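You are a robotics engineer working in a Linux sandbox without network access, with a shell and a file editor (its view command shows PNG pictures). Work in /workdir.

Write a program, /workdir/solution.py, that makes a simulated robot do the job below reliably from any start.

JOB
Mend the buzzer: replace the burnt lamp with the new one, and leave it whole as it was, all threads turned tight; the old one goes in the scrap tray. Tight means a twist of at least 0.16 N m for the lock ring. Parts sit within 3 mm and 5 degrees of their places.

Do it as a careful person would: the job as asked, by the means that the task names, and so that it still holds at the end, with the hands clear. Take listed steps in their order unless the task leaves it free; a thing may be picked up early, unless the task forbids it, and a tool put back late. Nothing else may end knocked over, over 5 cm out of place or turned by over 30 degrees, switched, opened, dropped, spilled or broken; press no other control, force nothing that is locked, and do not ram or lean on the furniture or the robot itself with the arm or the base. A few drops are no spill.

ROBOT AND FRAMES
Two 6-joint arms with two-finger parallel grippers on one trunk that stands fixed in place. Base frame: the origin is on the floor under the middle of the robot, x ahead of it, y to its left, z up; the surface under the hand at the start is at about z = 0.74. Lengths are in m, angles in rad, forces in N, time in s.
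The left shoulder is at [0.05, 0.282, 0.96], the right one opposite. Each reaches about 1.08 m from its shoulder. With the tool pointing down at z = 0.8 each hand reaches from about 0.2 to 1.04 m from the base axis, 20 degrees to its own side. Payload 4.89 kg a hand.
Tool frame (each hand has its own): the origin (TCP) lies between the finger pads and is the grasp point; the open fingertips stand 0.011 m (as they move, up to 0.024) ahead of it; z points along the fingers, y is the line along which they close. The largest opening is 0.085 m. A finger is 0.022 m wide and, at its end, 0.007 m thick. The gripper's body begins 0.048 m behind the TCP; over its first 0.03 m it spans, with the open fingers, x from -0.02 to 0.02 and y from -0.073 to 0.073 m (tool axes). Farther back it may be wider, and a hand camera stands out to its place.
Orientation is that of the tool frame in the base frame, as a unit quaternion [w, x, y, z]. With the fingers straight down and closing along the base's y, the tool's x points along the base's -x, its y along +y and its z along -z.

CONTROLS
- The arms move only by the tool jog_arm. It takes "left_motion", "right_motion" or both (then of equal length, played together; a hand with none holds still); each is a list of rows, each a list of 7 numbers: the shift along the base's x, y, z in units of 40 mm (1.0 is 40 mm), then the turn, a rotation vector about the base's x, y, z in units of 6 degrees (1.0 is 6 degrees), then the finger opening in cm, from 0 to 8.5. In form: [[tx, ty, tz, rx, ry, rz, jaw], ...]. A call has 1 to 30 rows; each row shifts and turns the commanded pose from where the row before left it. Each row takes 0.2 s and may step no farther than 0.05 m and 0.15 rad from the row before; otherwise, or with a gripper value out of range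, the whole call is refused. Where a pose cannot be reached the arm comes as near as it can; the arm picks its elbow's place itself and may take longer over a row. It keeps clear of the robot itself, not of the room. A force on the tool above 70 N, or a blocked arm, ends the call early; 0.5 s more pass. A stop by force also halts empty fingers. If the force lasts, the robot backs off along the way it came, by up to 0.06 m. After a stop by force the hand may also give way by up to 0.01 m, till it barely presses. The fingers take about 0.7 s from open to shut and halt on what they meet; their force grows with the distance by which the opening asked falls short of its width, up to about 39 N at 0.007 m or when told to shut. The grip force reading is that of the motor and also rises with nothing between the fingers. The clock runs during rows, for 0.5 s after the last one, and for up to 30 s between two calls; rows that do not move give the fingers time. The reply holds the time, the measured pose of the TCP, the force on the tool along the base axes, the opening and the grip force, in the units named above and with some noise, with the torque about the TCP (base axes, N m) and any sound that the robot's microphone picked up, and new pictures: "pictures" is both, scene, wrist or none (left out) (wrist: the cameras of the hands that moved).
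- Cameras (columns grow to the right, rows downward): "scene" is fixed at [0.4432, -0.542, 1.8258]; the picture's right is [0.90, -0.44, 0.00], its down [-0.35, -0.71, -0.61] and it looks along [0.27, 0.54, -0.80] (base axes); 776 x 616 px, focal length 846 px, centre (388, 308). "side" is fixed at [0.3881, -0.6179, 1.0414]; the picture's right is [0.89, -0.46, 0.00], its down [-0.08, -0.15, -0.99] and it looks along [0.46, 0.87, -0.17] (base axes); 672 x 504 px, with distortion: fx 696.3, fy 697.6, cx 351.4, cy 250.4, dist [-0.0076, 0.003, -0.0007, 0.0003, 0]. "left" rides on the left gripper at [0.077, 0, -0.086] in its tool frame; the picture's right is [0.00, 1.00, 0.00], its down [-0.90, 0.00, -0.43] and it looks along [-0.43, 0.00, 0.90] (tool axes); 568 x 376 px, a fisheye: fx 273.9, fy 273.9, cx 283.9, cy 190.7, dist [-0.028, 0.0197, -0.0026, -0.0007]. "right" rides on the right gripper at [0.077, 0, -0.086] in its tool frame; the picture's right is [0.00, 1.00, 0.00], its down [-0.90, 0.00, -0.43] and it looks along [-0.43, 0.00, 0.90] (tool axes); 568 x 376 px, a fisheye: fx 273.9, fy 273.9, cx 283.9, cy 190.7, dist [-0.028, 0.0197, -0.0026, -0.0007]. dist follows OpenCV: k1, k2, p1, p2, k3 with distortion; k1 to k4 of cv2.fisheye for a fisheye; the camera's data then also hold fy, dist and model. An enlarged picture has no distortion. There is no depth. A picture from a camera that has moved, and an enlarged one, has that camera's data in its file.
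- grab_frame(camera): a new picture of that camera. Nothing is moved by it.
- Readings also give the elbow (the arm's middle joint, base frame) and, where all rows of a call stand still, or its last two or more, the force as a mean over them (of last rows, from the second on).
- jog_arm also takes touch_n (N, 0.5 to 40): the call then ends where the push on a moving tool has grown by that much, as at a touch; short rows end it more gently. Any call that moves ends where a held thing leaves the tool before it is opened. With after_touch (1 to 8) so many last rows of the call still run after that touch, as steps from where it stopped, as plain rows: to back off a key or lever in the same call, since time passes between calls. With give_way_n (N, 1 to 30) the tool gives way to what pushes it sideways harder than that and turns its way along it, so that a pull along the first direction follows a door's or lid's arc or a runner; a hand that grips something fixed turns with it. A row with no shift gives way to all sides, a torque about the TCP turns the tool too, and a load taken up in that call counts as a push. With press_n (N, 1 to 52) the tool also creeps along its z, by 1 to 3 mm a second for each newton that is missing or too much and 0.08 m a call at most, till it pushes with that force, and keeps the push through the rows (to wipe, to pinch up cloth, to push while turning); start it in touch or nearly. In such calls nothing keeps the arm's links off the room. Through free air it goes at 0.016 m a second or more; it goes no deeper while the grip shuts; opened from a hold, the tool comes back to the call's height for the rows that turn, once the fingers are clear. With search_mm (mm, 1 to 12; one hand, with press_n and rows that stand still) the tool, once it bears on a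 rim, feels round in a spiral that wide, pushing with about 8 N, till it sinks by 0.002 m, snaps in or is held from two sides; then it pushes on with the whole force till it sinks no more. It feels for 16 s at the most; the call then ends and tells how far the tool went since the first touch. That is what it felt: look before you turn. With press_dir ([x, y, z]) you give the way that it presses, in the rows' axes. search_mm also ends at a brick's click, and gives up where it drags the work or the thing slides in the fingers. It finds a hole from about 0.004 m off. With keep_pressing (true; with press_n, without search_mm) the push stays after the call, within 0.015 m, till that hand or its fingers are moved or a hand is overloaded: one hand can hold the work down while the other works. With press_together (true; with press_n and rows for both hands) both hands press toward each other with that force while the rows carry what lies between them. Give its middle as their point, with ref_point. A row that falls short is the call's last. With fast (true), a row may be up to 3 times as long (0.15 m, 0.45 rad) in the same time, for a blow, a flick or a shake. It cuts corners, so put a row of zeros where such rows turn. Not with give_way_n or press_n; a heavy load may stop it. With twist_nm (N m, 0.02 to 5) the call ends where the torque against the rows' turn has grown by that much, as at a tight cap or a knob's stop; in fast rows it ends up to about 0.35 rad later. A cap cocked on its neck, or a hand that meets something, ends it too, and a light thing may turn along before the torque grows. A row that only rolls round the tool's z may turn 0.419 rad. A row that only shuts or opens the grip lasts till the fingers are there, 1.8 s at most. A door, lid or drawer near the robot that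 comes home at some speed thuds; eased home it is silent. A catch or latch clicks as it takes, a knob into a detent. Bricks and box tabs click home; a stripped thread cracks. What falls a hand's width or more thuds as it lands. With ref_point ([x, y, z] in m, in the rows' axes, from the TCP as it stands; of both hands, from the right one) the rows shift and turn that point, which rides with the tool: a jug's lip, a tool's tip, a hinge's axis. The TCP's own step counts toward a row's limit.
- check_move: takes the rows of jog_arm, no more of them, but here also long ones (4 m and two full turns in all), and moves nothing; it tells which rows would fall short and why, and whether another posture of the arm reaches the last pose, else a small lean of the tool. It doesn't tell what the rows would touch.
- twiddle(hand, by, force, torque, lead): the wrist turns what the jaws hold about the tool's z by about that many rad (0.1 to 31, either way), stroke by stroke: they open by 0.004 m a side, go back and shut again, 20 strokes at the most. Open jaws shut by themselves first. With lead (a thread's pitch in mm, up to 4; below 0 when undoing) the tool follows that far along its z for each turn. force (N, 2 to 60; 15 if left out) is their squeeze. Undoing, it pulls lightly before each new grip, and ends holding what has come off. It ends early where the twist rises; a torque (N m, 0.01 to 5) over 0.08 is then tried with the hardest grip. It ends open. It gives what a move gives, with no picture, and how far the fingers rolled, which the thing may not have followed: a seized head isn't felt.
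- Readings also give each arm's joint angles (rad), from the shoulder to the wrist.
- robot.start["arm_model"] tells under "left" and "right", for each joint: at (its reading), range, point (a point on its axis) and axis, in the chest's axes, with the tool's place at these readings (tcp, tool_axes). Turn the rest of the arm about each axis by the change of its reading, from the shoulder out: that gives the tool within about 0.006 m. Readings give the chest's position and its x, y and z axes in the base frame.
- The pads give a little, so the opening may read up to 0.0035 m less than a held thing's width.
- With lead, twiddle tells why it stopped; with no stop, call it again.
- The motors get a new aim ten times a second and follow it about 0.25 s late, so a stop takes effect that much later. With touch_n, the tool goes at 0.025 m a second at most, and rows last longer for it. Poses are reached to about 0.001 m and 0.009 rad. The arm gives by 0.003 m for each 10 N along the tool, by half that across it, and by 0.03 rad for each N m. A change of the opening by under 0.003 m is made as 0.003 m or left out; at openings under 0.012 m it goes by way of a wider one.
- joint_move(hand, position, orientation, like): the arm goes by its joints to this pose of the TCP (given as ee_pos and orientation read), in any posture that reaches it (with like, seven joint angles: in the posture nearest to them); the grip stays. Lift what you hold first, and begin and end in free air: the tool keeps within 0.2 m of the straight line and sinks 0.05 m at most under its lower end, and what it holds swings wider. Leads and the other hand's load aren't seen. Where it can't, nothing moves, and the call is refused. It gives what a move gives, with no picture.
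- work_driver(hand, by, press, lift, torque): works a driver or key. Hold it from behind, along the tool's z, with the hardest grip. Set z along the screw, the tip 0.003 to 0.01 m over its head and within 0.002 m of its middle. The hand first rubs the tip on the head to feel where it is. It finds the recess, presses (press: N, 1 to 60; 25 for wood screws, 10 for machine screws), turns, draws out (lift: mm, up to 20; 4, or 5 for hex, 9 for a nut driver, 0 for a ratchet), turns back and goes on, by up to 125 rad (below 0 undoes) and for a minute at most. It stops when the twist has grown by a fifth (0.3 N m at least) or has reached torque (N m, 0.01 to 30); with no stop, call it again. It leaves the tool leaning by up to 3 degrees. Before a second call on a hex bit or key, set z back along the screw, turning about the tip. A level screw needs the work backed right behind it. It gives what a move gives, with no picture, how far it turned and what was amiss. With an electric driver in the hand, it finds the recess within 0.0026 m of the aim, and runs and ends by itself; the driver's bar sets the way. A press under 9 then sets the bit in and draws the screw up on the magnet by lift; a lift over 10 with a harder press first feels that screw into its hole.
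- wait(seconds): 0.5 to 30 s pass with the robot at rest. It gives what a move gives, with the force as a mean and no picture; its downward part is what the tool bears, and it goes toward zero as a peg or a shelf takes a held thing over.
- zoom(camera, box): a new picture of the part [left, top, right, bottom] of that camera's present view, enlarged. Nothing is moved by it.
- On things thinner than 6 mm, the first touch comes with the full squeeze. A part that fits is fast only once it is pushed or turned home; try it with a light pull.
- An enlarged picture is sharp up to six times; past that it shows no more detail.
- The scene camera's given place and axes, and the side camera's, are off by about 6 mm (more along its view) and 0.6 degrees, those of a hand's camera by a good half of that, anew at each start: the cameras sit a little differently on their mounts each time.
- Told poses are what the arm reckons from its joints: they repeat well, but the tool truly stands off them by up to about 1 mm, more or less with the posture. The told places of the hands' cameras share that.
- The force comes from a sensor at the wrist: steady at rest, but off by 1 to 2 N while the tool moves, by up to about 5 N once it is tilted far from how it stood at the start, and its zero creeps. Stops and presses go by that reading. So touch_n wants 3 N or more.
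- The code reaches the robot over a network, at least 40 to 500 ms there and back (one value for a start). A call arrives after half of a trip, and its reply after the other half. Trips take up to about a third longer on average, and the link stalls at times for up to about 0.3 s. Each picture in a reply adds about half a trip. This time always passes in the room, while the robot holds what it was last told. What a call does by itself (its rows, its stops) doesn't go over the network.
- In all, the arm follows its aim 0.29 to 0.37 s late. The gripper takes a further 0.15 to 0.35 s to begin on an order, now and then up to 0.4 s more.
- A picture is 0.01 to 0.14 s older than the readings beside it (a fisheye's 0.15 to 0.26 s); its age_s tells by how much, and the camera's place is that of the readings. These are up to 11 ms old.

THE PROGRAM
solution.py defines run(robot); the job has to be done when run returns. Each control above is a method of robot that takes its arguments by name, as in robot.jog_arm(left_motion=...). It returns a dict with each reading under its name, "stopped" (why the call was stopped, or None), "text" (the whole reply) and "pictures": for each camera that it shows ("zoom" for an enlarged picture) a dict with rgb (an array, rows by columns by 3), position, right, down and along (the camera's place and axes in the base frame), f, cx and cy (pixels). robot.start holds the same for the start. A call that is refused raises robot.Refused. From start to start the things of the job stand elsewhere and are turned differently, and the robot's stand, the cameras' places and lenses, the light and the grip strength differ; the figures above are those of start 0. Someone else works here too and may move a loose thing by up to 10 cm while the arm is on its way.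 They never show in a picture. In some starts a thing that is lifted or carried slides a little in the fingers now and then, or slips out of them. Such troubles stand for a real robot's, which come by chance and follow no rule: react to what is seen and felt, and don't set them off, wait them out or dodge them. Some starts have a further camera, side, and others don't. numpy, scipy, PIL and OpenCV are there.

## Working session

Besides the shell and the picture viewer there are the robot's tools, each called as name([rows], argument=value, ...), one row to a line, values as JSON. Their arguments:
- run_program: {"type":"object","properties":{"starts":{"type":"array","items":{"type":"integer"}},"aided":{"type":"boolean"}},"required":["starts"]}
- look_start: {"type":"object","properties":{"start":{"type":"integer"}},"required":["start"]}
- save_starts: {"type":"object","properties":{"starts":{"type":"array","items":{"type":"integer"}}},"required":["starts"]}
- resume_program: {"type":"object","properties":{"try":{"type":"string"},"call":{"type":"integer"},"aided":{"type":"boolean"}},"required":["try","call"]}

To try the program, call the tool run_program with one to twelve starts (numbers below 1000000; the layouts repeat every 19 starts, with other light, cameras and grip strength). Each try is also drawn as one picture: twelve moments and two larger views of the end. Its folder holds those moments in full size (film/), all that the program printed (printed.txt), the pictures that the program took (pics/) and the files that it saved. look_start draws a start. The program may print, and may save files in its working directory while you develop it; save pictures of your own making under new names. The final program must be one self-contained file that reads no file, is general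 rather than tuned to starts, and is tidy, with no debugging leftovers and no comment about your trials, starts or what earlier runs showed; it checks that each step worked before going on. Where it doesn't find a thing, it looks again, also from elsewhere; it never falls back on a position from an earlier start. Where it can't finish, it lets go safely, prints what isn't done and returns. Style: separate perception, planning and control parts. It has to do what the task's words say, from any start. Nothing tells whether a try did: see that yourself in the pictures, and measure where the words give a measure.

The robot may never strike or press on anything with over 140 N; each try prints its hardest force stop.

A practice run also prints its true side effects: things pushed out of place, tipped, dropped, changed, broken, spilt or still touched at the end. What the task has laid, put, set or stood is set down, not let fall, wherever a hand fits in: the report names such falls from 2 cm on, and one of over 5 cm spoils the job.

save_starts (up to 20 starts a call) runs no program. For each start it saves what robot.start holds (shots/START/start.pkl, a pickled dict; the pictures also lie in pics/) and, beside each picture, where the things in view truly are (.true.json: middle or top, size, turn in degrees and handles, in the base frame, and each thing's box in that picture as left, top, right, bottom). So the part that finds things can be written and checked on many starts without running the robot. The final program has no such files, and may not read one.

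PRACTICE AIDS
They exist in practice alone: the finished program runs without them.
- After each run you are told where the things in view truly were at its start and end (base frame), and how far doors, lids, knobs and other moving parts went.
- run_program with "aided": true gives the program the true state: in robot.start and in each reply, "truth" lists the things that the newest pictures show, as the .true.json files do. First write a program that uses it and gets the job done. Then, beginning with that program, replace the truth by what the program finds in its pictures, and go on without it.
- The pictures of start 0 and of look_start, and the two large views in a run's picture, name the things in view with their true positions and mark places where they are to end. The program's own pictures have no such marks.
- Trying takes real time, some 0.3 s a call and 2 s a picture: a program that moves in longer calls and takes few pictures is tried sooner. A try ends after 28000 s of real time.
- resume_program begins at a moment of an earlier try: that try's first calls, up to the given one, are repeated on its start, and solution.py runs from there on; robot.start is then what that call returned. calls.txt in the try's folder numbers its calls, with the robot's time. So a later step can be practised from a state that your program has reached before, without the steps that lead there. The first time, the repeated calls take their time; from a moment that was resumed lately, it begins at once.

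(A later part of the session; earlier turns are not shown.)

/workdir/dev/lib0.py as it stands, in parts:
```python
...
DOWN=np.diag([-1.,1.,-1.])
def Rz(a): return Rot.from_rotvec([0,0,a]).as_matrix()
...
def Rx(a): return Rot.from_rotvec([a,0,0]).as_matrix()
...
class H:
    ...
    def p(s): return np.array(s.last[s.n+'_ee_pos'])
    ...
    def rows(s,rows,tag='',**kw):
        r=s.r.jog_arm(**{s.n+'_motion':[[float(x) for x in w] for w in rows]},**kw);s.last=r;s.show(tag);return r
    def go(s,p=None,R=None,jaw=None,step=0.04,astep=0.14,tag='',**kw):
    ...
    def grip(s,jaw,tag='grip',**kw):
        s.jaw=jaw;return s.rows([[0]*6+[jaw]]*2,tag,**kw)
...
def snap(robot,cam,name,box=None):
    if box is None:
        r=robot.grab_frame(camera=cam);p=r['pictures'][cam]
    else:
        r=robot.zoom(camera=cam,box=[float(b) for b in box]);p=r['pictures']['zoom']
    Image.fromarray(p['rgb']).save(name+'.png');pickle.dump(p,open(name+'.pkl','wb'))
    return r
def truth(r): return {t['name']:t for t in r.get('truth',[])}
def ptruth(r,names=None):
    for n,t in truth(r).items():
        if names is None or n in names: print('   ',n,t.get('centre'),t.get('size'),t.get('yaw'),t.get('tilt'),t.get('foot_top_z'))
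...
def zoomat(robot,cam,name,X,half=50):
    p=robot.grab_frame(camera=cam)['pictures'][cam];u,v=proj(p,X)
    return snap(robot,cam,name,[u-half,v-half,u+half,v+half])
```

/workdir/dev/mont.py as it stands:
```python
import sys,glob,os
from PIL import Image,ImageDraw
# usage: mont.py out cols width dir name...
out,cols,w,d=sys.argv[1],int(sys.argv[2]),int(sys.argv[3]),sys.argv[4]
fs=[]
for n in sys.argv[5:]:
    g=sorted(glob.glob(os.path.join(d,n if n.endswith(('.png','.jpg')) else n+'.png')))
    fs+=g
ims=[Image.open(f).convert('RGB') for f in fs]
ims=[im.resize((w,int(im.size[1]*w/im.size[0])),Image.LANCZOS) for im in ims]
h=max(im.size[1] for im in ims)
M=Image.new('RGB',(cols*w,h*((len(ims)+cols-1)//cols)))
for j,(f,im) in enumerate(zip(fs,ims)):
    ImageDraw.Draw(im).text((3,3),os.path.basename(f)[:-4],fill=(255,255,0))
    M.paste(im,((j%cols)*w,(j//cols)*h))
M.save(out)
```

```bash
cd /workdir && d=$(ls -d runs/* | tail -1); grep -v '^\[\]' $d/printed.txt | sed 's/ rv=.* F=/ F=/' | cut -c1-190 | head -32; tail -1 $d/calls.txt
```

```text
[grip] t=293.0 p=[0.7847, -0.0195, 0.8217] F=[-0.8, 0.8, -1.4] T=[0.08, -0.09, -0.11] w=0.03 g=0.0 q7=-1.389 stop=None []
    new lamp [0.785, 0.0, 0.806] [0.015, 0.015, 0.036] -77.0 0 [0.787, 0.824]
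[touch] t=303.6 p=[0.7854, 0.0002, 0.848] F=[-0.6, 0.1, 2.0] T=[-0.03, -0.05, 0.03] w=0.0 g=31.8 q7=0.36 stop=stopped in row 6 (right hand): the force on the tool changed by as muc []
[push] t=305.0 p=[0.7856, 0.0002, 0.8479] F=[-0.6, 0.4, 4.6] T=[-0.02, -0.03, 0.01] w=0.0 g=28.5 q7=0.361 stop=None []
[push] t=306.4 p=[0.7858, 0.0003, 0.8477] F=[-0.6, 0.5, 8.5] T=[-0.06, 0.01, 0.0] w=0.0 g=29.0 q7=0.361 stop=None []
[push] t=307.7 p=[0.7858, -0.0003, 0.8476] F=[-0.9, 0.6, 11.5] T=[-0.05, -0.01, 0.0] w=0.0 g=28.6 q7=0.36 stop=None []
[push] t=309.1 p=[0.7861, 0.0003, 0.8473] F=[0.0, -0.5, 14.7] T=[-0.04, 0.01, -0.01] w=0.0 g=28.8 q7=0.361 stop=None []
[push] t=310.4 p=[0.7854, 0.0006, 0.8464] F=[-4.1, -1.1, 17.4] T=[-0.04, 0.09, -0.03] w=0.0 g=29.0 q7=0.361 stop=None ['heard: snap']
[push] t=311.9 p=[0.7853, 0.0005, 0.8464] F=[-3.3, -0.1, 20.7] T=[0.0, 0.09, -0.03] w=0.0 g=28.9 q7=0.361 stop=None []
[push] t=313.3 p=[0.7853, 0.0006, 0.8464] F=[-4.3, -0.4, 24.8] T=[-0.03, 0.08, -0.04] w=0.0 g=29.2 q7=0.361 stop=None []
[push] t=314.6 p=[0.7853, 0.0006, 0.8464] F=[-5.1, -0.6, 27.5] T=[-0.06, 0.12, -0.03] w=0.0 g=28.9 q7=0.361 stop=None []
[push] t=316.0 p=[0.7853, 0.0006, 0.8463] F=[-6.1, -1.2, 31.5] T=[-0.07, 0.13, -0.04] w=0.0 g=28.8 q7=0.361 stop=None []
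    new lamp [0.785, 0.0, 0.804] [0.015, 0.015, 0.036] -77.0 1 [0.786, 0.823]
[grip] t=322.9 p=[0.6197, 0.07, 0.7734] F=[-0.1, -0.6, 0.3] T=[0.07, -0.01, 0.0] w=0.0431 g=38.6 q7=0.538 stop=None []
[dome] t=329.3 p=[0.7853, 0.0008, 0.8235] F=[0.5, -0.4, 0.8] T=[-0.01, 0.04, -0.01] w=0.0431 g=38.1 q7=0.361 stop=stopped in row 9 (right hand): the force on the tool changed by as muc []
[grip] t=331.0 p=[0.7847, 0.0019, 0.8236] F=[0.5, 0.1, 0.4] T=[-0.04, 0.06, 0.01] w=0.0652 g=0.0 q7=0.361 stop=None []
    red dome [0.785, 0.001, 0.811] [0.049, 0.049, 0.042] -90.0 0 [0.79, 0.832]
[grip] t=338.2 p=[0.6196, -0.0494, 0.7641] F=[0.4, 0.1, 0.5] T=[-0.04, 0.05, 0.01] w=0.0597 g=37.9 q7=0.38 stop=None []
[ring] t=347.8 p=[0.785, -0.0004, 0.8111] F=[-0.2, 0.2, 0.5] T=[-0.02, 0.01, -0.02] w=0.0597 g=38.4 q7=0.365 stop=stopped in row 29 (right hand): the force on the tool changed by as mu []
    lock ring [0.785, 0.0, 0.796] [0.06, 0.06, 0.017] 149.0 0 [0.787, 0.804]
[turn] t=350.9 p=[0.7855, -0.0003, 0.8103] F=[-1.6, -0.5, 5.3] T=[0.01, -0.1, 0.05] w=0.0597 g=38.4 q7=2.878 stop=None []
    lock ring [0.785, 0.0, 0.795] [0.06, 0.06, 0.017] 5.0 0 [0.786, 0.803]
[grip] t=353.1 p=[0.7855, -0.0003, 0.8103] F=[-1.0, -0.1, 0.9] T=[0.0, -0.14, 0.01] w=0.0724 g=0.0 q7=2.878 stop=None []
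[back] t=355.4 p=[0.7856, -0.0002, 0.8085] F=[0.1, 0.6, 0.8] T=[-0.08, 0.02, 0.02] w=0.0728 g=0.1 q7=0.365 stop=None []
[grip] t=357.9 p=[0.7856, -0.0004, 0.8086] F=[0.0, 0.5, 1.0] T=[-0.1, 0.01, 0.01] w=0.0593 g=39.2 q7=0.367 stop=None []
[turn] t=360.6 p=[0.7849, -0.0006, 0.8078] F=[-1.1, 0.1, 3.8] T=[-0.12, 0.02, 0.04] w=0.0593 g=38.3 q7=2.882 stop=None []
    lock ring [0.785, 0.0, 0.794] [0.06, 0.06, 0.017] -139.0 0 [0.786, 0.803]
[grip] t=363.0 p=[0.7849, -0.0006, 0.8078] F=[0.1, 0.5, -0.1] T=[-0.09, 0.02, 0.0] w=0.0724 g=0.1 q7=2.882 stop=None []
[back] t=365.3 p=[0.785, -0.0004, 0.8059] F=[0.4, 0.0, 0.4] T=[-0.01, 0.06, 0.01] w=0.0724 g=0.1 q7=0.36 stop=None []
[grip] t=367.5 p=[0.7851, -0.0005, 0.8061] F=[0.2, -0.2, 0.5] T=[0.0, 0.04, 0.0] w=0.0583 g=38.0 q7=0.365 stop=None []
[turn] t=370.3 p=[0.7852, -0.0003, 0.8051] F=[-0.9, 0.2, 3.6] T=[-0.09, 0.08, 0.05] w=0.0576 g=36.0 q7=2.885 stop=None []
    lock ring [0.785, 0.0, 0.793] [0.06, 0.06, 0.017] 80.0 0 [0.785, 0.802]
182 386.4 s jog_arm
```

```bash
cd /workdir
cat > dev/e10.py <<'E'
def run(robot):
    h=H(robot,'right')
    for k in range(5):
        h.grip(7.2)
        h.go([0.785,0,0.805],DOWN,tag='back',astep=0.14)
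        h.grip(0)
        r=h.rows([[0,0,-0.0001/0.04,0,0,-3,0]]*8,tag='turn',twist_nm=0.09)
        ptruth(snap(robot,'right','x'),['lock ring'])
        if r['stopped']:break
    for k in range(16):
        r=h.rows([[0,0,0,0,0,-0.4,0]]+[[0]*7]*3,tag='t')
        if k%4==3: ptruth(snap(robot,'right','x'),['lock ring','buzzer base'])
    print(r['text'])
E
cat dev/lib0.py dev/e10.py > solution.py
```

```text
(no output)
```

resume_program(try="runs/011_start0", call=182, aided=true)

```text
start 0: the program ran to its end; ended at 418 s after 25 calls; force stops 0; side effects: buzz base is still touched; picture: runs/012_start0/film.png
truly, at the start (base frame, m): red dome middle [0.785, 0.0, 0.811], turned -90.0 degrees; new lamp middle [0.849, -0.123, 0.747], turned -22.0 degrees; lock ring middle [0.785, 0.0, 0.79], turned -90.0 degrees; buzz scrap top [0.75, 0.25, 0.744], turned -101.0 degrees; scrap tray middle [0.75, 0.25, 0.754], turned -101.0 degrees; lamp holder middle [0.765, -0.2, 0.748], turned -90.0 degrees; buzzer base middle [0.785, 0.0, 0.768], turned -90.0 degrees
truly, at the end (base frame, m): red dome middle [0.784, 0.0, 0.811], turned -123.0 degrees; new lamp middle [0.784, 0.0, 0.804], turned -92.0 degrees; lock ring middle [0.623, -0.006, 0.748], turned 4.0 degrees; burnt lamp middle [0.749, 0.248, 0.752], turned 0.0 degrees; buzz scrap top [0.75, 0.25, 0.744], turned -101.0 degrees; buzzer base middle [0.784, 0.0, 0.768], turned -105.0 degrees; lamp holder middle [0.765, -0.2, 0.748], turned -90.0 degrees; scrap tray middle [0.75, 0.25, 0.754], turned -101.0 degrees; leaflet middle [1.064, 0.084, 0.873], turned -82.0 degrees
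=0.0488 g=34.6 q7=0.688 stop=None []
    lock ring [0.623, -0.006, 0.748] [0.06, 0.06, 0.017] 4.0 180 [0.74, 0.757]
    buzzer base [0.784, 0.0, 0.768] [0.15, 0.12, 0.056] -91.0 0 [0.74, 0.796]
[t] t=406.6 p=[0.785, -0.0005, 0.804] rv=[ -0.2   0.  -20.7] F=[-0.1, 0.3, 1.2] T=[-0.32, 0.22, 0.38] w=0.0488 g=34.8 q7=0.726 stop=None []
[t] t=408.1 p=[0.7849, -0.0005, 0.8041] rv=[ -0.2   0.1 -23.3] F=[-0.7, -0.2, 0.2] T=[0.25, -0.18, 0.52] w=0.0488 g=34.7 q7=0.771 stop=None []
[t] t=409.7 p=[0.7855, -0.0008, 0.804] rv=[ -0.1   0.1 -25.5] F=[0.9, 0.9, 0.6] T=[0.09, -0.08, 0.5] w=0.0488 g=35.7 q7=0.81 stop=None []
[t] t=411.3 p=[0.7853, -0.0008, 0.8041] rv=[ -0.1   0.1 -28.1] F=[-0.7, -0.1, 0.5] T=[0.26, -0.21, 0.44] w=0.0492 g=35.5 q7=0.855 stop=None []
    lock ring [0.623, -0.006, 0.748] [0.06, 0.06, 0.017] 4.0 180 [0.74, 0.757]
    buzzer base [0.784, 0.0, 0.768] [0.15, 0.12, 0.056] -99.0 0 [0.74, 0.796]
[t] t=413.1 p=[0.7851, -0.0008, 0.8041] rv=[  0.1   0.1 -30.6] F=[1.0, 0.6, 0.5] T=[-0.32, 0.23, 0.41] w=0.0492 g=35.3 q7=0.895 stop=None []
[t] t=414.6 p=[0.785, -0.0008, 0.8042] rv=[  0.    0.2 -33. ] F=[0.6, 0.6, 0.9] T=[-0.12, 0.13, 0.43] w=0.0492 g=36.5 q7=0.937 stop=None []
[t] t=416.2 p=[0.7849, -0.0008, 0.8041] rv=[  0.1   0.2 -35.3] F=[-0.4, 0.2, 1.4] T=[-0.22, 0.15, 0.37] w=0.0492 g=36.4 q7=0.979 stop=None []
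[t] t=417.7 p=[0.7851, -0.001, 0.8041] rv=[ -0.1  -0.1 -37.8] F=[1.2, -0.2, 0.9] T=[-0.05, -0.09, 0.45] w=0.0496 g=37.3 q7=1.023 stop=None []
    lock ring [0.623, -0.006, 0.748] [0.06, 0.06, 0.017] 4.0 180 [0.74, 0.757]
    buzzer base [0.784, 0.0, 0.768] [0.15, 0.12, 0.056] -105.0 0 [0.74, 0.796]
time: 417.7
left_ee_pos: [0.6, 0.2986, 0.9501]
left_orientation: [-0.003, 0.003, 1.0, -0.004]
left_force: [0.6, -0.2, 0.2]
left_mean force: [0.61, -0.23, 0.22]
left_torque: [0.03, 0.08, 0.01]
left_gripper_width: 0.0847
left_grasp_force: 0.1
left_joint angles: [-0.026, 0.216, 0.0, 1.838, 2.047, 1.564, -0.033]
left_elbow: [0.1509, 0.415, 1.3751]
right_ee_pos: [0.7851, -0.001, 0.8041]
right_orientation: [0.001, 0.324, 0.946, -0.001]
right_force: [1.2, -0.2, 0.9]
right_mean force: [0.21, -0.05, 1.18]
right_torque: [-0.05, -0.09, 0.45]
right_gripper_width: 0.0496
right_grasp_force: 37.3
right_joint angles: [0.365, 1.012, 0.0, 0.922, 1.934, 1.573, 1.023]
right_elbow: [0.394, -0.2849, 1.185]
right joints allow a turn about the tool's z of: [1.92, -4.014]
chest position: [-0.0001, 0.0001, 0.96]
chest axes: [[1.0, 0.0, 0.0], [0.0, 1.0, 0.0], [0.0, 0.0, 1.0]]
```

```bash
cd /workdir && d=$(ls -d runs/* | tail -1); grep -E '^\[t|^    ' $d/printed.txt | sed 's/ p=\[[^]]*\]//; s/ stop=None//' | cut -c1-150 | head -40; tail -1 $d/calls.txt
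```

```text
[turn] t=391.8 rv=[ 0.  -0.1 -1.5] F=[0.4, 0.2, 0.7] T=[-0.03, 0.04, -0.6] w=0.05 g=38.4 q7=0.391 stop=stopped in row 2 (right hand): the torque grew 
    lock ring [0.623, -0.006, 0.748] [0.06, 0.06, 0.017] 4.0 180 [0.74, 0.757]
[t] t=393.6 rv=[ 0.  -0.1 -1.7] F=[0.6, 0.0, 0.4] T=[0.11, 0.03, 0.38] w=0.05 g=38.5 q7=0.394 []
[t] t=395.2 rv=[-0.1  0.  -4.6] F=[0.6, -0.3, 0.5] T=[0.09, 0.06, 0.3] w=0.0496 g=38.4 q7=0.445 []
[t] t=396.7 rv=[-0.1  0.  -6.9] F=[0.1, 0.1, 0.6] T=[-0.24, 0.03, 0.13] w=0.0496 g=36.7 q7=0.485 []
[t] t=398.3 rv=[-0.1  0.  -9.8] F=[0.1, 0.7, 0.4] T=[-0.09, 0.0, 0.16] w=0.0492 g=35.7 q7=0.534 []
    lock ring [0.623, -0.006, 0.748] [0.06, 0.06, 0.017] 4.0 180 [0.74, 0.757]
    buzzer base [0.785, 0.0, 0.768] [0.15, 0.12, 0.056] -89.0 0 [0.74, 0.796]
[t] t=400.1 rv=[ -0.1   0.  -12.3] F=[-1.1, -0.1, 1.3] T=[-0.03, -0.06, -0.16] w=0.0488 g=34.3 q7=0.578 []
[t] t=401.6 rv=[ -0.1   0.  -14. ] F=[-0.1, 0.3, 0.4] T=[0.09, -0.18, 0.29] w=0.0488 g=32.2 q7=0.609 []
[t] t=403.2 rv=[ -0.1   0.  -16.1] F=[-0.6, 0.3, 0.5] T=[0.18, -0.17, 0.57] w=0.0488 g=33.6 q7=0.646 []
[t] t=404.8 rv=[ -0.2   0.  -18.5] F=[-0.6, 0.6, 0.6] T=[0.03, -0.15, 0.57] w=0.0488 g=34.6 q7=0.688 []
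    lock ring [0.623, -0.006, 0.748] [0.06, 0.06, 0.017] 4.0 180 [0.74, 0.757]
    buzzer base [0.784, 0.0, 0.768] [0.15, 0.12, 0.056] -91.0 0 [0.74, 0.796]
[t] t=406.6 rv=[ -0.2   0.  -20.7] F=[-0.1, 0.3, 1.2] T=[-0.32, 0.22, 0.38] w=0.0488 g=34.8 q7=0.726 []
[t] t=408.1 rv=[ -0.2   0.1 -23.3] F=[-0.7, -0.2, 0.2] T=[0.25, -0.18, 0.52] w=0.0488 g=34.7 q7=0.771 []
[t] t=409.7 rv=[ -0.1   0.1 -25.5] F=[0.9, 0.9, 0.6] T=[0.09, -0.08, 0.5] w=0.0488 g=35.7 q7=0.81 []
[t] t=411.3 rv=[ -0.1   0.1 -28.1] F=[-0.7, -0.1, 0.5] T=[0.26, -0.21, 0.44] w=0.0492 g=35.5 q7=0.855 []
    lock ring [0.623, -0.006, 0.748] [0.06, 0.06, 0.017] 4.0 180 [0.74, 0.757]
    buzzer base [0.784, 0.0, 0.768] [0.15, 0.12, 0.056] -99.0 0 [0.74, 0.796]
[t] t=413.1 rv=[  0.1   0.1 -30.6] F=[1.0, 0.6, 0.5] T=[-0.32, 0.23, 0.41] w=0.0492 g=35.3 q7=0.895 []
[t] t=414.6 rv=[  0.    0.2 -33. ] F=[0.6, 0.6, 0.9] T=[-0.12, 0.13, 0.43] w=0.0492 g=36.5 q7=0.937 []
[t] t=416.2 rv=[  0.1   0.2 -35.3] F=[-0.4, 0.2, 1.4] T=[-0.22, 0.15, 0.37] w=0.0492 g=36.4 q7=0.979 []
[t] t=417.7 rv=[ -0.1  -0.1 -37.8] F=[1.2, -0.2, 0.9] T=[-0.05, -0.09, 0.45] w=0.0496 g=37.3 q7=1.023 []
    lock ring [0.623, -0.006, 0.748] [0.06, 0.06, 0.017] 4.0 180 [0.74, 0.757]
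    buzzer base [0.784, 0.0, 0.768] [0.15, 0.12, 0.056] -105.0 0 [0.74, 0.796]
207 417.8 s grab_frame
```

```bash
cd /workdir && d=runs/012_start0; head -4 $d/printed.txt | cut -c1-200; diff <(head -182 runs/011_start0/calls.txt) <(head -182 $d/calls.txt) | head; ls $d/film; sed -n 180,188p $d/calls.txt; python3 dev/mont.py tmp/a.png 4 330 $d/film '0[6-9]*' '1*'
```

```text
[grip] t=384.3 p=[0.7699, -0.0048, 0.8554] rv=[  0.    0.6 136.3] F=[-0.3, -0.4, 0.6] T=[0.06, -0.03, 0.0] w=0.072 g=0.1 q7=-2.012 stop=None []
[back] t=388.5 p=[0.7853, 0.0003, 0.8039] rv=[-0.1  0.1  0. ] F=[-0.1, 0.1, 1.3] T=[-0.04, 0.01, 0.01] w=0.072 g=0.0 q7=0.365 stop=None []
[grip] t=390.9 p=[0.7854, -0.0006, 0.804] rv=[ 0.  -0.1  0. ] F=[-1.7, -3.9, 1.7] T=[0.22, -0.01, 0.12] w=0.05 g=39.1 q7=0.363 stop=None []
[turn] t=391.8 p=[0.7855, -0.0005, 0.8036] rv=[ 0.  -0.1 -1.5] F=[0.4, 0.2, 0.7] T=[-0.03, 0.04, -0.6] w=0.05 g=38.4 q7=0.391 stop=stopped in row 2 (right hand): the torque grew by the amount asked; t
152,182c152,182
< 152 329.3 s jog_arm
< 153 331.0 s jog_arm
< 154 331.1 s zoom
< 155 332.5 s jog_arm
< 156 334.3 s jog_arm
< 157 335.6 s jog_arm
< 158 338.2 s jog_arm
< 159 339.6 s jog_arm
< 160 341.4 s jog_arm
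00_289s.png
01_305s.png
02_305s.png
03_323s.png
04_341s.png
05_341s.png
06_359s.png
07_359s.png
08_380s.png
09_402s.png
10_402s.png
11_418s.png
180 377.9 s jog_arm
181 380.4 s jog_arm
182 382.4 s jog_arm
183 384.3 s jog_arm
184 388.5 s jog_arm
185 390.9 s jog_arm
186 391.8 s jog_arm
187 391.9 s grab_frame
188 393.6 s jog_arm
```

View /workdir/tmp/a.png

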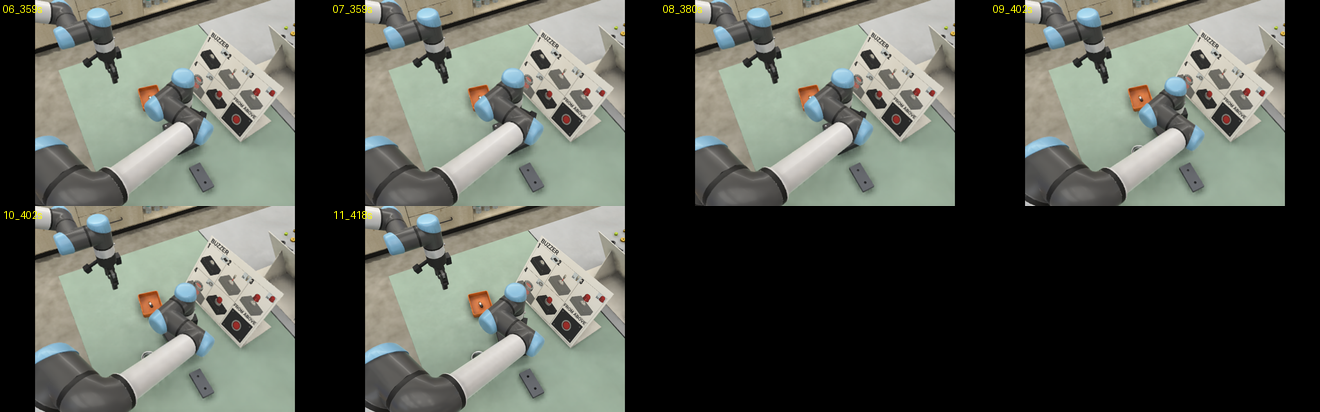

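```bash
cd /workdir
cat > dev/e11.py <<'E'
def run(robot):
    h=H(robot,'right');L=H(robot,'left')
    h.go([0.785,0,0.88],DOWN,jaw=8.0)
    h.go([0.619,-0.05,0.88],DOWN,jaw=8.0)
    h.go([0.619,-0.05,0.764],DOWN)
    h.grip(0)
    h.go([0.619,-0.05,0.865],DOWN)
    r=h.go([0.785,0,0.865],DOWN)
    if r['stopped']: return
    h.go([0.785,0,0.82],DOWN,step=0.01)
    h.go([0.785,0,0.80],DOWN,step=0.002,touch_n=5,tag='ring')
    z=h.p[2]
    for k in range(9):
        r=h.rows([[0,0,-0.0001/0.04,0,0,-3,0]]*8,tag='turn',twist_nm=0.09)
        ptruth(snap(robot,'right','x'),['lock ring'])
        if r['stopped']:break
        h.grip(7.2);z-=0.0008
        h.go([0.785,0,z],DOWN,tag='back',astep=0.14)
        h.grip(0)
    for k in range(18):
        r=h.rows([[0,0,0,0,0,-0.4,0]]+[[0]*7]*3,tag='t')
        if k%6==5: ptruth(snap(robot,'right','x'),['lock ring','buzzer base'])
    h.grip(8.0)
    h.go([0.785,0,0.9],DOWN)
    r=robot.check_move(right_motion=[[4,0,0,0,0,0,8],[0,0,0,0,0,-30,8]]);print('CHECK',r)
    h.go([0.6,-0.2,0.85],Rz(np.pi/2)@DOWN,jaw=3.0)
    L.last=h.last
    RL=Rx(-np.radians(64.6))@Rz(np.pi/2)@DOWN
    L.go([0.6,0.2,0.9],Rz(np.pi/2)@DOWN)
    L.go([0.6,0.05,0.9],Rx(-np.radians(45))@Rz(-np.pi/2)@DOWN)
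    h.last=L.last
    for n,yaw in (('g1',np.pi/2),('g2',0)):
        h.go([0.6,-0.2,0.85],Rz(yaw)@DOWN);robot.wait(seconds=0.5)
        r=zoomat(robot,'left',n,[0.6,-0.2,0.92],85);pickle.dump((h.p,h.R),open(n+'_pose.pkl','wb'))
E
cat dev/lib0.py dev/e11.py > solution.py
```

```text
(no output)
```

resume_program(try="runs/011_start0", call=154, aided=true)

```text
start 0: the program crashed; ended at 479 s after 76 calls; force stops 0; side effects: none; picture: runs/013_start0/film.png
truly, at the start (base frame, m): red dome middle [0.785, 0.0, 0.811], turned -90.0 degrees; new lamp middle [0.849, -0.123, 0.747], turned -22.0 degrees; lock ring middle [0.785, 0.0, 0.79], turned -90.0 degrees; buzz scrap top [0.75, 0.25, 0.744], turned -101.0 degrees; scrap tray middle [0.75, 0.25, 0.754], turned -101.0 degrees; lamp holder middle [0.765, -0.2, 0.748], turned -90.0 degrees; buzzer base middle [0.785, 0.0, 0.768], turned -90.0 degrees
truly, at the end (base frame, m): red dome middle [0.785, -0.001, 0.811], turned -123.0 degrees; lock ring middle [0.785, -0.002, 0.789], turned 70.0 degrees; burnt lamp middle [0.749, 0.248, 0.752], turned 0.0 degrees; buzz scrap top [0.75, 0.25, 0.744], turned -101.0 degrees; lamp holder middle [0.765, -0.2, 0.748], turned -90.0 degrees; scrap tray middle [0.75, 0.25, 0.754], turned -101.0 degrees; buzzer base middle [0.785, -0.002, 0.768], turned -122.0 degrees
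}, {'name': 'lock ring', 'centre': [0.785, -0.002, 0.789], 'size': [0.06, 0.06, 0.017], 'yaw': 70.0, 'tilt': 0, 'foot_top_z': [0.781, 0.798]}, {'name': 'burnt lamp', 'centre': [0.749, 0.248, 0.752], 'size': [0.015, 0.015, 0.036], 'yaw': 0.0, 'tilt': 90, 'foot_top_z': [0.743, 0.76]}, {'name': 'buzz scrap', 'top': [0.75, 0.25, 0.744], 'size': [0.122, 0.092], 'yaw': -101.0}, {'name': 'buzzer base', 'centre': [0.785, -0.002, 0.768], 'size': [0.15, 0.12, 0.056], 'yaw': -122.0, 'tilt': 0, 'foot_top_z': [0.74, 0.796]}, {'name': 'lamp holder', 'centre': [0.765, -0.2, 0.748], 'size': [0.11, 0.05, 0.016], 'yaw': -90.0, 'tilt': 0, 'foot_top_z': [0.74, 0.756]}, {'name': 'scrap tray', 'centre': [0.75, 0.25, 0.754], 'size': [0.13, 0.1, 0.028], 'yaw': -101.0, 'tilt': 0, 'foot_top_z': [0.74, 0.768]}, {'name': 'leaflet', 'centre': [1.064, 0.084, 0.873], 'size': [0.42, 0.193, 0.265], 'yaw': -82.0, 'tilt': 0, 'foot_top_z': [0.74, 1.005]}], 'pictures': {}}
[] t=470.6 p=[0.5996, -0.1991, 0.8489] rv=[-0.1  0.  89.7] F=[0.2, 0.6, 0.5] T=[-0.1, 0.05, -0.01] w=0.0304 g=0.0 q7=-1.408 stop=None []
[] t=473.7 p=[0.6, 0.2, 0.8999] rv=[ 0.3 -0.1 90.3] F=[0.6, -0.1, 0.5] T=[0.04, 0.11, 0.02] w=0.0847 g=0.1 q7=1.733 stop=None []
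[] t=476.9 p=[0.6003, 0.1279, 0.8995] rv=[ 33.   32.8 166.9] F=[1.4, 0.9, -0.2] T=[-0.12, 0.18, -0.05] w=0.0847 g=0.0 q7=3.058 stop=None ['left hand out of reach, approached as far as the arm can: row 12 (row 12: joint 6 at its end (1 is at the shoulder); short by 0.006 m and 0.105 rad)']
[] t=477.9 p=[0.6, -0.2007, 0.8501] rv=[ 0.1 -0.4 90.2] F=[-0.1, 0.9, 0.4] T=[-0.11, 0.0, 0.01] w=0.0304 g=0.1 q7=-1.421 stop=None []
Traceback (most recent call last):
  File "solution.py", line 92, in run
    r=zoomat(robot,'left',n,[0.6,-0.2,0.92],85);pickle.dump((h.p,h.R),open(n+'_pose.pkl','wb'))
  File "solution.py", line 58, in zoomat
    return snap(robot,cam,name,[u-half,v-half,u+half,v+half])
  File "solution.py", line 43, in snap
    r=robot.zoom(camera=cam,box=[float(b) for b in box]);p=r['pictures']['zoom']
Refused: 654.1614350262967 is not a number from 0 to 568
```

```bash
cd /workdir && d=$(ls -d runs/* | tail -1); grep -E '^\[t|^    ' $d/printed.txt | sed 's/ p=\[[^]]*\]//; s/ stop=None//; s/ F=\[[^]]*\]//; s/ w=.*q7=[-0-9.]*//; s/\[0.06, 0.06, 0.017\]//' | cut -c1-110 | tail -30; grep CHECK $d/printed.txt | cut -c1-900; tail -1 $d/calls.txt
```

```text
[t] t=434.0 rv=[  -0.4   -0.1 -122.8] T=[0.04, -0.14, -0.07] []
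[t] t=435.5 rv=[  -0.6   -0.1 -124.9] T=[-0.12, -0.07, -0.09] []
[t] t=437.1 rv=[  -0.6   -0.1 -127.5] T=[-0.17, 0.19, -0.03] []
[t] t=438.6 rv=[  -0.6   -0.1 -129.9] T=[-0.11, -0.14, -0.11] []
[t] t=440.2 rv=[  -0.4   -0.3 -131.8] T=[0.09, -0.12, -0.09] []
    lock ring [0.785, 0.0, 0.79]  92.0 0 [0.781, 0.798]
    buzzer base [0.785, 0.0, 0.768] [0.15, 0.12, 0.056] -100.0 0 [0.74, 0.796]
[t] t=442.0 rv=[  -0.3   -0.  -134.7] T=[-0.06, 0.42, 0.05] []
[t] t=443.6 rv=[  -0.3   -0.  -137. ] T=[0.0, 0.03, -0.13] []
[t] t=445.1 rv=[  -0.3   -0.1 -139.3] T=[0.27, 0.13, 0.01] []
[t] t=446.7 rv=[  -0.5   -0.  -141.9] T=[-0.23, 0.05, -0.04] []
[t] t=448.2 rv=[  -0.3   -0.2 -144.3] T=[-0.5, -0.01, -0.01] []
[t] t=449.8 rv=[  -0.5   -0.2 -146.6] T=[-0.19, -0.09, 0.12] []
    lock ring [0.785, 0.0, 0.79]  78.0 0 [0.781, 0.798]
    buzzer base [0.785, 0.0, 0.768] [0.15, 0.12, 0.056] -114.0 0 [0.74, 0.796]
[t] t=451.6 rv=[  -0.5   -0.2 -148.9] T=[-0.51, -0.12, -0.02] []
[t] t=453.2 rv=[  -0.5   -0.2 -151.3] T=[-0.15, -0.05, 0.05] []
[t] t=454.7 rv=[  -0.5   -0.2 -153.9] T=[0.27, -0.01, -0.02] []
[t] t=456.3 rv=[  -0.3   -0.  -154.3] T=[-0.26, 0.0, -0.05] []
[t] t=457.9 rv=[  -0.6   -0.  -154.8] T=[-0.18, -0.11, 0.09] []
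[t] t=459.4 rv=[  -0.6    0.5 -154.7] T=[-0.28, -0.05, 0.0] []
    lock ring [0.785, -0.002, 0.79]  70.0 0 [0.781, 0.799]
    buzzer base [0.785, -0.002, 0.768] [0.15, 0.12, 0.056] -122.0 0 [0.74, 0.797]
    r=zoomat(robot,'left',n,[0.6,-0.2,0.92],85);pickle.dump((h.p,h.R),open(n+'_pose.pkl','wb'))
    return snap(robot,cam,name,[u-half,v-half,u+half,v+half])
    r=robot.zoom(camera=cam,box=[float(b) for b in box]);p=r['pictures']['zoom']
           ~~~~~~~~~~~~^^
CHECK {'stopped': None, 'text': 'right hand would fall short: row 1, 2 (row 1: joint 3 at its end (1 is at the shoulder); short by 0.081 m and 0.0 rad; no clear posture reaches the last pose from here)', 'right hand would fall short': 'row 1, 2 (row 1: joint 3 at its end (1 is at the shoulder); short by 0.081 m and 0.0 rad; no clear posture reaches the last pose from here)', 'truth': [{'name': 'red dome', 'centre': [0.785, -0.001, 0.811], 'size': [0.049, 0.049, 0.042], 'yaw': -123.0, 'tilt': 0, 'foot_top_z': [0.79, 0.832]}, {'name': 'new lamp', 'centre': [0.785, -0.002, 0.804], 'size': [0.015, 0.015, 0.036], 'yaw': -109.0, 'tilt': 0, 'foot_top_z': [0.786, 0.823]}, {'name': 'lock ring', 'centre': [0.785, -0.002, 0.789], 'size': [0.06, 0.06, 0.017], 'yaw': 70.0, 'tilt': 0, 'foot_top_z': [0.781, 0.798]}, {'name': 'burnt lamp', 'centre': [0.749, 0.248, 0.752], 'size': [0.015, 0.015, 0.036], 
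229 479.1 s grab_frame
```

```bash
cd /workdir && d=$(ls -d runs/* | tail -1); grep -E '^\[turn|^\[t\]|^    lock' $d/printed.txt | sed 's/ stop=None//; s/ F=\[[^]]*\]//; s/ g=.*q7=[-0-9.]*//; s/\[0.06, 0.06, 0.017\]//; s/p=\[[^ ]* [^ ]* /z=/' | cut -c1-210 | head -19 | tail -11; grep -n "jog_arm" $d/calls.txt | awk '{print $1,$2}' | sed -n '128,170p' | tr '\n' ' '
```

```text
[turn] t=394.5 z=0.8078] rv=[  -0.2    0.2 -144. ] T=[0.02, 0.02, 0.04] w=0.0593 []
    lock ring [0.785, 0.0, 0.792]  151.0 0 [0.783, 0.8]
[turn] t=407.0 z=0.807] rv=[  -0.    -0.  -143.8] T=[-0.02, 0.09, 0.05] w=0.0597 []
    lock ring [0.785, 0.0, 0.791]  7.0 0 [0.782, 0.799]
[turn] t=418.7 z=0.806] rv=[  -0.2    0.2 -143.6] T=[-0.05, 0.1, 0.0] w=0.0593 []
    lock ring [0.785, 0.0, 0.79]  -137.0 0 [0.782, 0.799]
[turn] t=429.7 z=0.803] rv=[  -0.3   -0.  -119.9] T=[0.08, 0.2, -0.64] w=0.0583 stop=stopped in row 8 (right hand): the torque grew by the amount asked; th []
    lock ring [0.784, 0.0, 0.789]  102.0 0 [0.781, 0.798]
[t] t=432.4 z=0.8034] rv=[  -0.4   -0.1 -120.3] T=[-0.04, 0.06, 0.01] w=0.058 []
[t] t=434.0 z=0.8034] rv=[  -0.4   -0.1 -122.8] T=[0.04, -0.14, -0.07] w=0.058 []
[t] t=435.5 z=0.8034] rv=[  -0.6   -0.1 -124.9] T=[-0.12, -0.07, -0.09] w=0.058 []
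171:171 366.6 172:172 369.0 173:173 372.3 175:175 374.1 176:176 378.5 177:177 380.2 178:178 382.6 180:180 384.6 181:181 388.9 182:182 391.4 183:183 394.5 185:185 397.0 186:186 401.4 187:187 403.8 188:188 407.0 190:190 409.6 191:191 413.9 192:192 416.4 193:193 418.7 195:195 420.6 196:196 425.0 197:197 427.4 198:198 429.7 200:200 432.4 201:201 434.0 202:202 435.5 203:203 437.1 204:204 438.6 205:205 440.2 207:207 442.0 208:208 443.6 209:209 445.1 210:210 446.7 211:211 448.2 212:212 449.8 214:214 451.6 215:215 453.2 216:216 454.7 217:217 456.3 218:218 457.9 219:219 459.4 221:221 462.6 222:222 467.3 
```

```bash
cd /workdir && cat > dev/e12.py <<'E'
def run(robot):
    h=H(robot,'right');L=H(robot,'left')
    def tr(r):
        t=truth(r);print('      ring',t['lock ring']['yaw'],'base',t['buzzer base']['yaw'],t['buzzer base']['centre'])
    h.jaw=0
    for k in range(10):
        r=h.rows([[0,0,0,0,0,-0.25,0]]*30,tag='slow',twist_nm=0.06);tr(r)
        if r['stopped']:break
    print(r['stopped'])
    for tq in (0.1,0.15,0.2,0.25,0.3):
        r=h.rows([[0,0,0,0,0,-0.04,0]]*30,tag=f'tq{tq}',twist_nm=tq);tr(r)
        r=robot.wait(seconds=0.5);print('      rest',r['right_torque'])
    for tq in (0.1,0.15,0.2,0.25,0.3,0.4):
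        h.grip(7.0);h.grip(0)
        r=h.rows([[0,0,0,0,0,0.04,0]]*30,tag=f'undo{tq}',twist_nm=tq);tr(r)
        if not r['stopped']:break
    h.grip(8.0)
    h.go([0.785,0,0.9],DOWN)
    h.go([0.6,-0.2,0.85],Rz(np.pi/2)@DOWN,jaw=3.0)
    L.last=h.last
    L.go([0.6,0.2,0.9],Rz(-np.pi/2)@DOWN)
    L.go([0.6,0.02,0.9],Rx(-np.radians(45))@Rz(-np.pi/2)@DOWN)
    h.last=L.last
    for n,yaw in (('g1',np.pi/2),('g2',0)):
        h.go([0.6,-0.2,0.85],Rz(yaw)@DOWN);robot.wait(seconds=0.5)
        r=zoomat(robot,'left',n,[0.6,-0.2,0.92],85);pickle.dump((h.p,h.R),open(n+'_pose.pkl','wb'))
E
cat dev/lib0.py dev/e12.py > solution.py
```

```text
(no output)
```

resume_program(try="runs/013_start0", call=197, aided=true)

```text
start 0: the program crashed; ended at 524 s after 31 calls; force stops 0; side effects: none; picture: runs/014_start0/film.png
truly, at the start (base frame, m): red dome middle [0.785, 0.0, 0.811], turned -90.0 degrees; new lamp middle [0.849, -0.123, 0.747], turned -22.0 degrees; lock ring middle [0.785, 0.0, 0.79], turned -90.0 degrees; buzz scrap top [0.75, 0.25, 0.744], turned -101.0 degrees; scrap tray middle [0.75, 0.25, 0.754], turned -101.0 degrees; lamp holder middle [0.765, -0.2, 0.748], turned -90.0 degrees; buzzer base middle [0.785, 0.0, 0.768], turned -90.0 degrees
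truly, at the end (base frame, m): red dome middle [0.785, 0.002, 0.811], turned -104.0 degrees; lock ring middle [0.785, 0.002, 0.789], turned 96.0 degrees; burnt lamp middle [0.749, 0.248, 0.752], turned 0.0 degrees; buzz scrap top [0.75, 0.25, 0.744], turned -101.0 degrees; lamp holder middle [0.765, -0.2, 0.748], turned -90.0 degrees; buzzer base middle [0.785, 0.002, 0.768], turned -103.0 degrees; scrap tray middle [0.75, 0.25, 0.754], turned -101.0 degrees
-0.61, 0.12] w=0.0576 g=38.7 q7=2.777 stop=None []
[undo0.15] t=493.2 p=[0.7846, 0.0009, 0.8028] rv=[  -1.    -0.7 -135.6] F=[-4.3, 3.0, 0.2] T=[0.09, -0.23, 0.08] w=0.0576 g=38.6 q7=2.735 stop=stopped in row 13 (right hand): the torque grew by the amount asked; t []
      ring 89.0 base -109.0 [0.785, 0.002, 0.768]
[grip] t=494.7 p=[0.7846, 0.001, 0.8028] rv=[  -1.    -0.7 -135.6] F=[0.1, 0.6, 0.4] T=[-0.08, 0.03, -0.01] w=0.0699 g=0.2 q7=2.735 stop=None []
[grip] t=497.1 p=[0.7841, 0.0013, 0.8026] rv=[  -1.    -0.7 -135.6] F=[1.6, 0.2, 0.2] T=[-0.06, 0.3, -0.03] w=0.0576 g=39.0 q7=2.737 stop=None []
[undo0.2] t=507.2 p=[0.7841, 0.0006, 0.8021] rv=[  -1.3   -0.9 -129.1] F=[-0.1, 1.5, 0.7] T=[-0.13, 0.32, -0.24] w=0.0576 g=38.4 q7=2.62 stop=None []
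      ring 96.0 base -103.0 [0.784, 0.002, 0.768]
[grip] t=508.8 p=[0.7844, 0.0005, 0.8031] rv=[  -1.1   -0.9 -128.7] F=[0.5, 0.7, 0.3] T=[-0.09, 0.05, 0.02] w=0.08 g=0.0 q7=2.616 stop=None []
[] t=513.0 p=[0.7845, 0.001, 0.8999] rv=[-0.2  0.   0.1] F=[0.6, 0.3, 0.2] T=[-0.04, 0.09, -0.01] w=0.08 g=0.0 q7=0.365 stop=None []
[] t=516.1 p=[0.5996, -0.2005, 0.8491] rv=[-0.3  0.3 90. ] F=[0.4, 0.0, 0.6] T=[-0.01, 0.07, 0.01] w=0.0304 g=0.1 q7=-1.414 stop=None []
[] t=519.3 p=[0.6001, 0.2003, 0.8992] rv=[  0.    0.3 -89.9] F=[-0.1, 0.6, -0.4] T=[-0.05, 0.0, 0.0] w=0.0847 g=0.1 q7=-1.414 stop=None []
[] t=521.2 p=[0.5991, 0.0199, 0.9008] rv=[-34.7 -35.2 -84.8] F=[0.9, 1.0, 1.1] T=[0.01, 0.12, -0.19] w=0.0847 g=0.0 q7=-1.326 stop=None []
[] t=522.2 p=[0.5997, -0.1998, 0.8505] rv=[-0.1 -0.3 89.8] F=[-0.4, -0.1, 0.3] T=[0.01, -0.04, -0.01] w=0.0304 g=0.1 q7=-1.414 stop=None []
Traceback (most recent call last):
  File "solution.py", line 84, in run
    r=zoomat(robot,'left',n,[0.6,-0.2,0.92],85);pickle.dump((h.p,h.R),open(n+'_pose.pkl','wb'))
  File "solution.py", line 58, in zoomat
    return snap(robot,cam,name,[u-half,v-half,u+half,v+half])
  File "solution.py", line 43, in snap
    r=robot.zoom(camera=cam,box=[float(b) for b in box]);p=r['pictures']['zoom']
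Refused: 378.79736199541037 is not a number from 0 to 376
```

```bash
cd /workdir && d=$(ls -d runs/* | tail -1); grep -vE '^\[grip|^\[\]' $d/printed.txt | sed 's/ stop=None//; s/ F=\[[^]]*\]//; s/ w=.*q7=[-0-9.]*//; s/p=\[[^ ]* [^ ]* /z=/; s/(right hand).*//' | cut -c1-200 | head -50
```

```text
[slow] t=434.2 z=0.8055] rv=[ -0.4  -0.1 -44.8] T=[-0.23, 0.3, 0.04] []
      ring 180.0 base -90.0 [0.785, 0.0, 0.768]
[slow] t=440.9 z=0.8051] rv=[ -0.4   0.1 -89.9] T=[0.11, -0.43, 0.03] []
      ring 135.0 base -90.0 [0.785, 0.0, 0.768]
[slow] t=445.1 z=0.8051] rv=[  -0.5    0.1 -114. ] T=[-0.11, 0.13, -0.21] stop=stopped in row 18 
      ring 111.0 base -90.0 [0.785, 0.001, 0.768]
stopped in row 18 
[tq0.1] t=446.4 z=0.8049] rv=[  -0.4   -0.1 -113.8] T=[-0.31, -0.45, 0.11] stop=stopped in row 4 
      ring 111.0 base -90.0 [0.784, 0.001, 0.768]
      rest [-0.44, -0.57, 0.01]
[tq0.15] t=455.0 z=0.804] rv=[  -0.4   -0.1 -120.6] T=[-0.18, -0.13, 0.2] []
      ring 105.0 base -95.0 [0.784, 0.001, 0.768]
      rest [-0.46, -0.42, 0.06]
[tq0.2] t=461.3 z=0.8036] rv=[  -0.6   -0.3 -124.6] T=[-0.42, -0.28, 0.09] stop=stopped in row 19 
      ring 101.0 base -98.0 [0.785, 0.001, 0.768]
      rest [0.25, 0.2, -0.06]
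[tq0.25] t=469.7 z=0.8028] rv=[  -0.4   -0.3 -131.3] T=[0.53, 0.45, -0.12] []
      ring 94.0 base -105.0 [0.785, 0.002, 0.768]
      rest [0.15, 0.08, 0.13]
[tq0.3] t=478.4 z=0.8022] rv=[  -0.6   -0.3 -138.4] T=[0.34, 0.01, -0.14] []
      ring 87.0 base -111.0 [0.785, 0.001, 0.768]
      rest [-0.02, -0.12, 0.12]
[undo0.1] t=485.2 z=0.8034] rv=[  -0.7   -0.6 -138.1] T=[0.46, 0.19, -0.19] stop=stopped in row 6 
      ring 87.0 base -111.0 [0.785, 0.002, 0.768]
[undo0.15] t=493.2 z=0.8028] rv=[  -1.    -0.7 -135.6] T=[0.09, -0.23, 0.08] stop=stopped in row 13 
      ring 89.0 base -109.0 [0.785, 0.002, 0.768]
[undo0.2] t=507.2 z=0.8021] rv=[  -1.3   -0.9 -129.1] T=[-0.13, 0.32, -0.24] []
      ring 96.0 base -103.0 [0.784, 0.002, 0.768]
Traceback (most recent call last):
  File "solution.py", line 84, in run
    r=zoomat(robot,'left',n,[0.6,-0.2,0.92],85);pickle.dump((h.p,h.R),open(n+'_pose.pkl','wb'))
  File "solution.py", line 58, in zoomat
    return snap(robot,cam,name,[u-half,v-half,u+half,v+half])
  File "solution.py", line 43, in snap
    r=robot.zoom(camera=cam,box=[float(b) for b in box]);p=r['pictures']['zoom']
Refused: 378.79736199541037 is not a number from 0 to 376
```

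```bash
cd /workdir
sed -i 's/    return snap(robot,cam,name,\[u-half,v-half,u+half,v+half\])/    H_,W_=p["rgb"].shape[:2];u=np.clip(u,half,W_-half);v=np.clip(v,half,H_-half)\n    return snap(robot,cam,name,[u-half,v-half,u+half,v+half])/' dev/lib0.py
cat > dev/e13.py <<'E'
def run(robot):
    h=H(robot,'right');L=H(robot,'left')
    def tr(r):
        t=truth(r);print('      ring',t['lock ring']['yaw'],t['lock ring']['centre'],'base',t['buzzer base']['yaw'],t['buzzer base']['centre'])
    h.grip(7.4)
    h.go([0.785,0,0.805],Rz(np.radians(135))@DOWN)
    L.last=h.last
    RH=Rx(-np.radians(45))@Rz(-np.pi/2)@DOWN
    p=np.array([0.785,0.064,0.78])-RH@np.array([0.011,0,0.013])
    L.go([0.7,0.3,0.9],Rz(-np.pi/2)@DOWN,jaw=8.0)
    L.go(p+[0,0.06,0.05],RH);L.go(p+[0,0,0.008],RH,step=0.02)
    L.go(p-[0,0,0.008],RH,step=0.002,touch_n=5,tag='touch')
    L.rows([[0]*6+[L.jaw]]*8,tag='press',press_n=20,press_dir=[0,0,-1],keep_pressing=True)
    snap(robot,'side','hold',[280,220,520,420])
    h.last=L.last
    h.grip(5.7);tr(h.last)
    for k in range(4):
        r=h.rows([[0,0,0,0,0,-0.25,h.jaw]]*30,tag='slow',twist_nm=0.08);tr(r)
        if r['stopped']:break
    for k in range(10):
        r=h.rows([[0,0,0,0,0,-0.05,h.jaw]]*2+[[0]*6+[h.jaw]]*2,tag='step');tr(r)
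        if r['right_torque'][2]>0.33:break
    for k in range(3): r=robot.wait(seconds=0.5);print('      rest',r['right_torque'],r['left_force'])
    h.grip(7.0);h.grip(5.7)
    for k in range(14):
        r=h.rows([[0,0,0,0,0,0.05,h.jaw]]*2+[[0]*6+[h.jaw]]*2,tag='undo');tr(r)
E
cat dev/lib0.py dev/e13.py > solution.py
```

```text
(no output)
```

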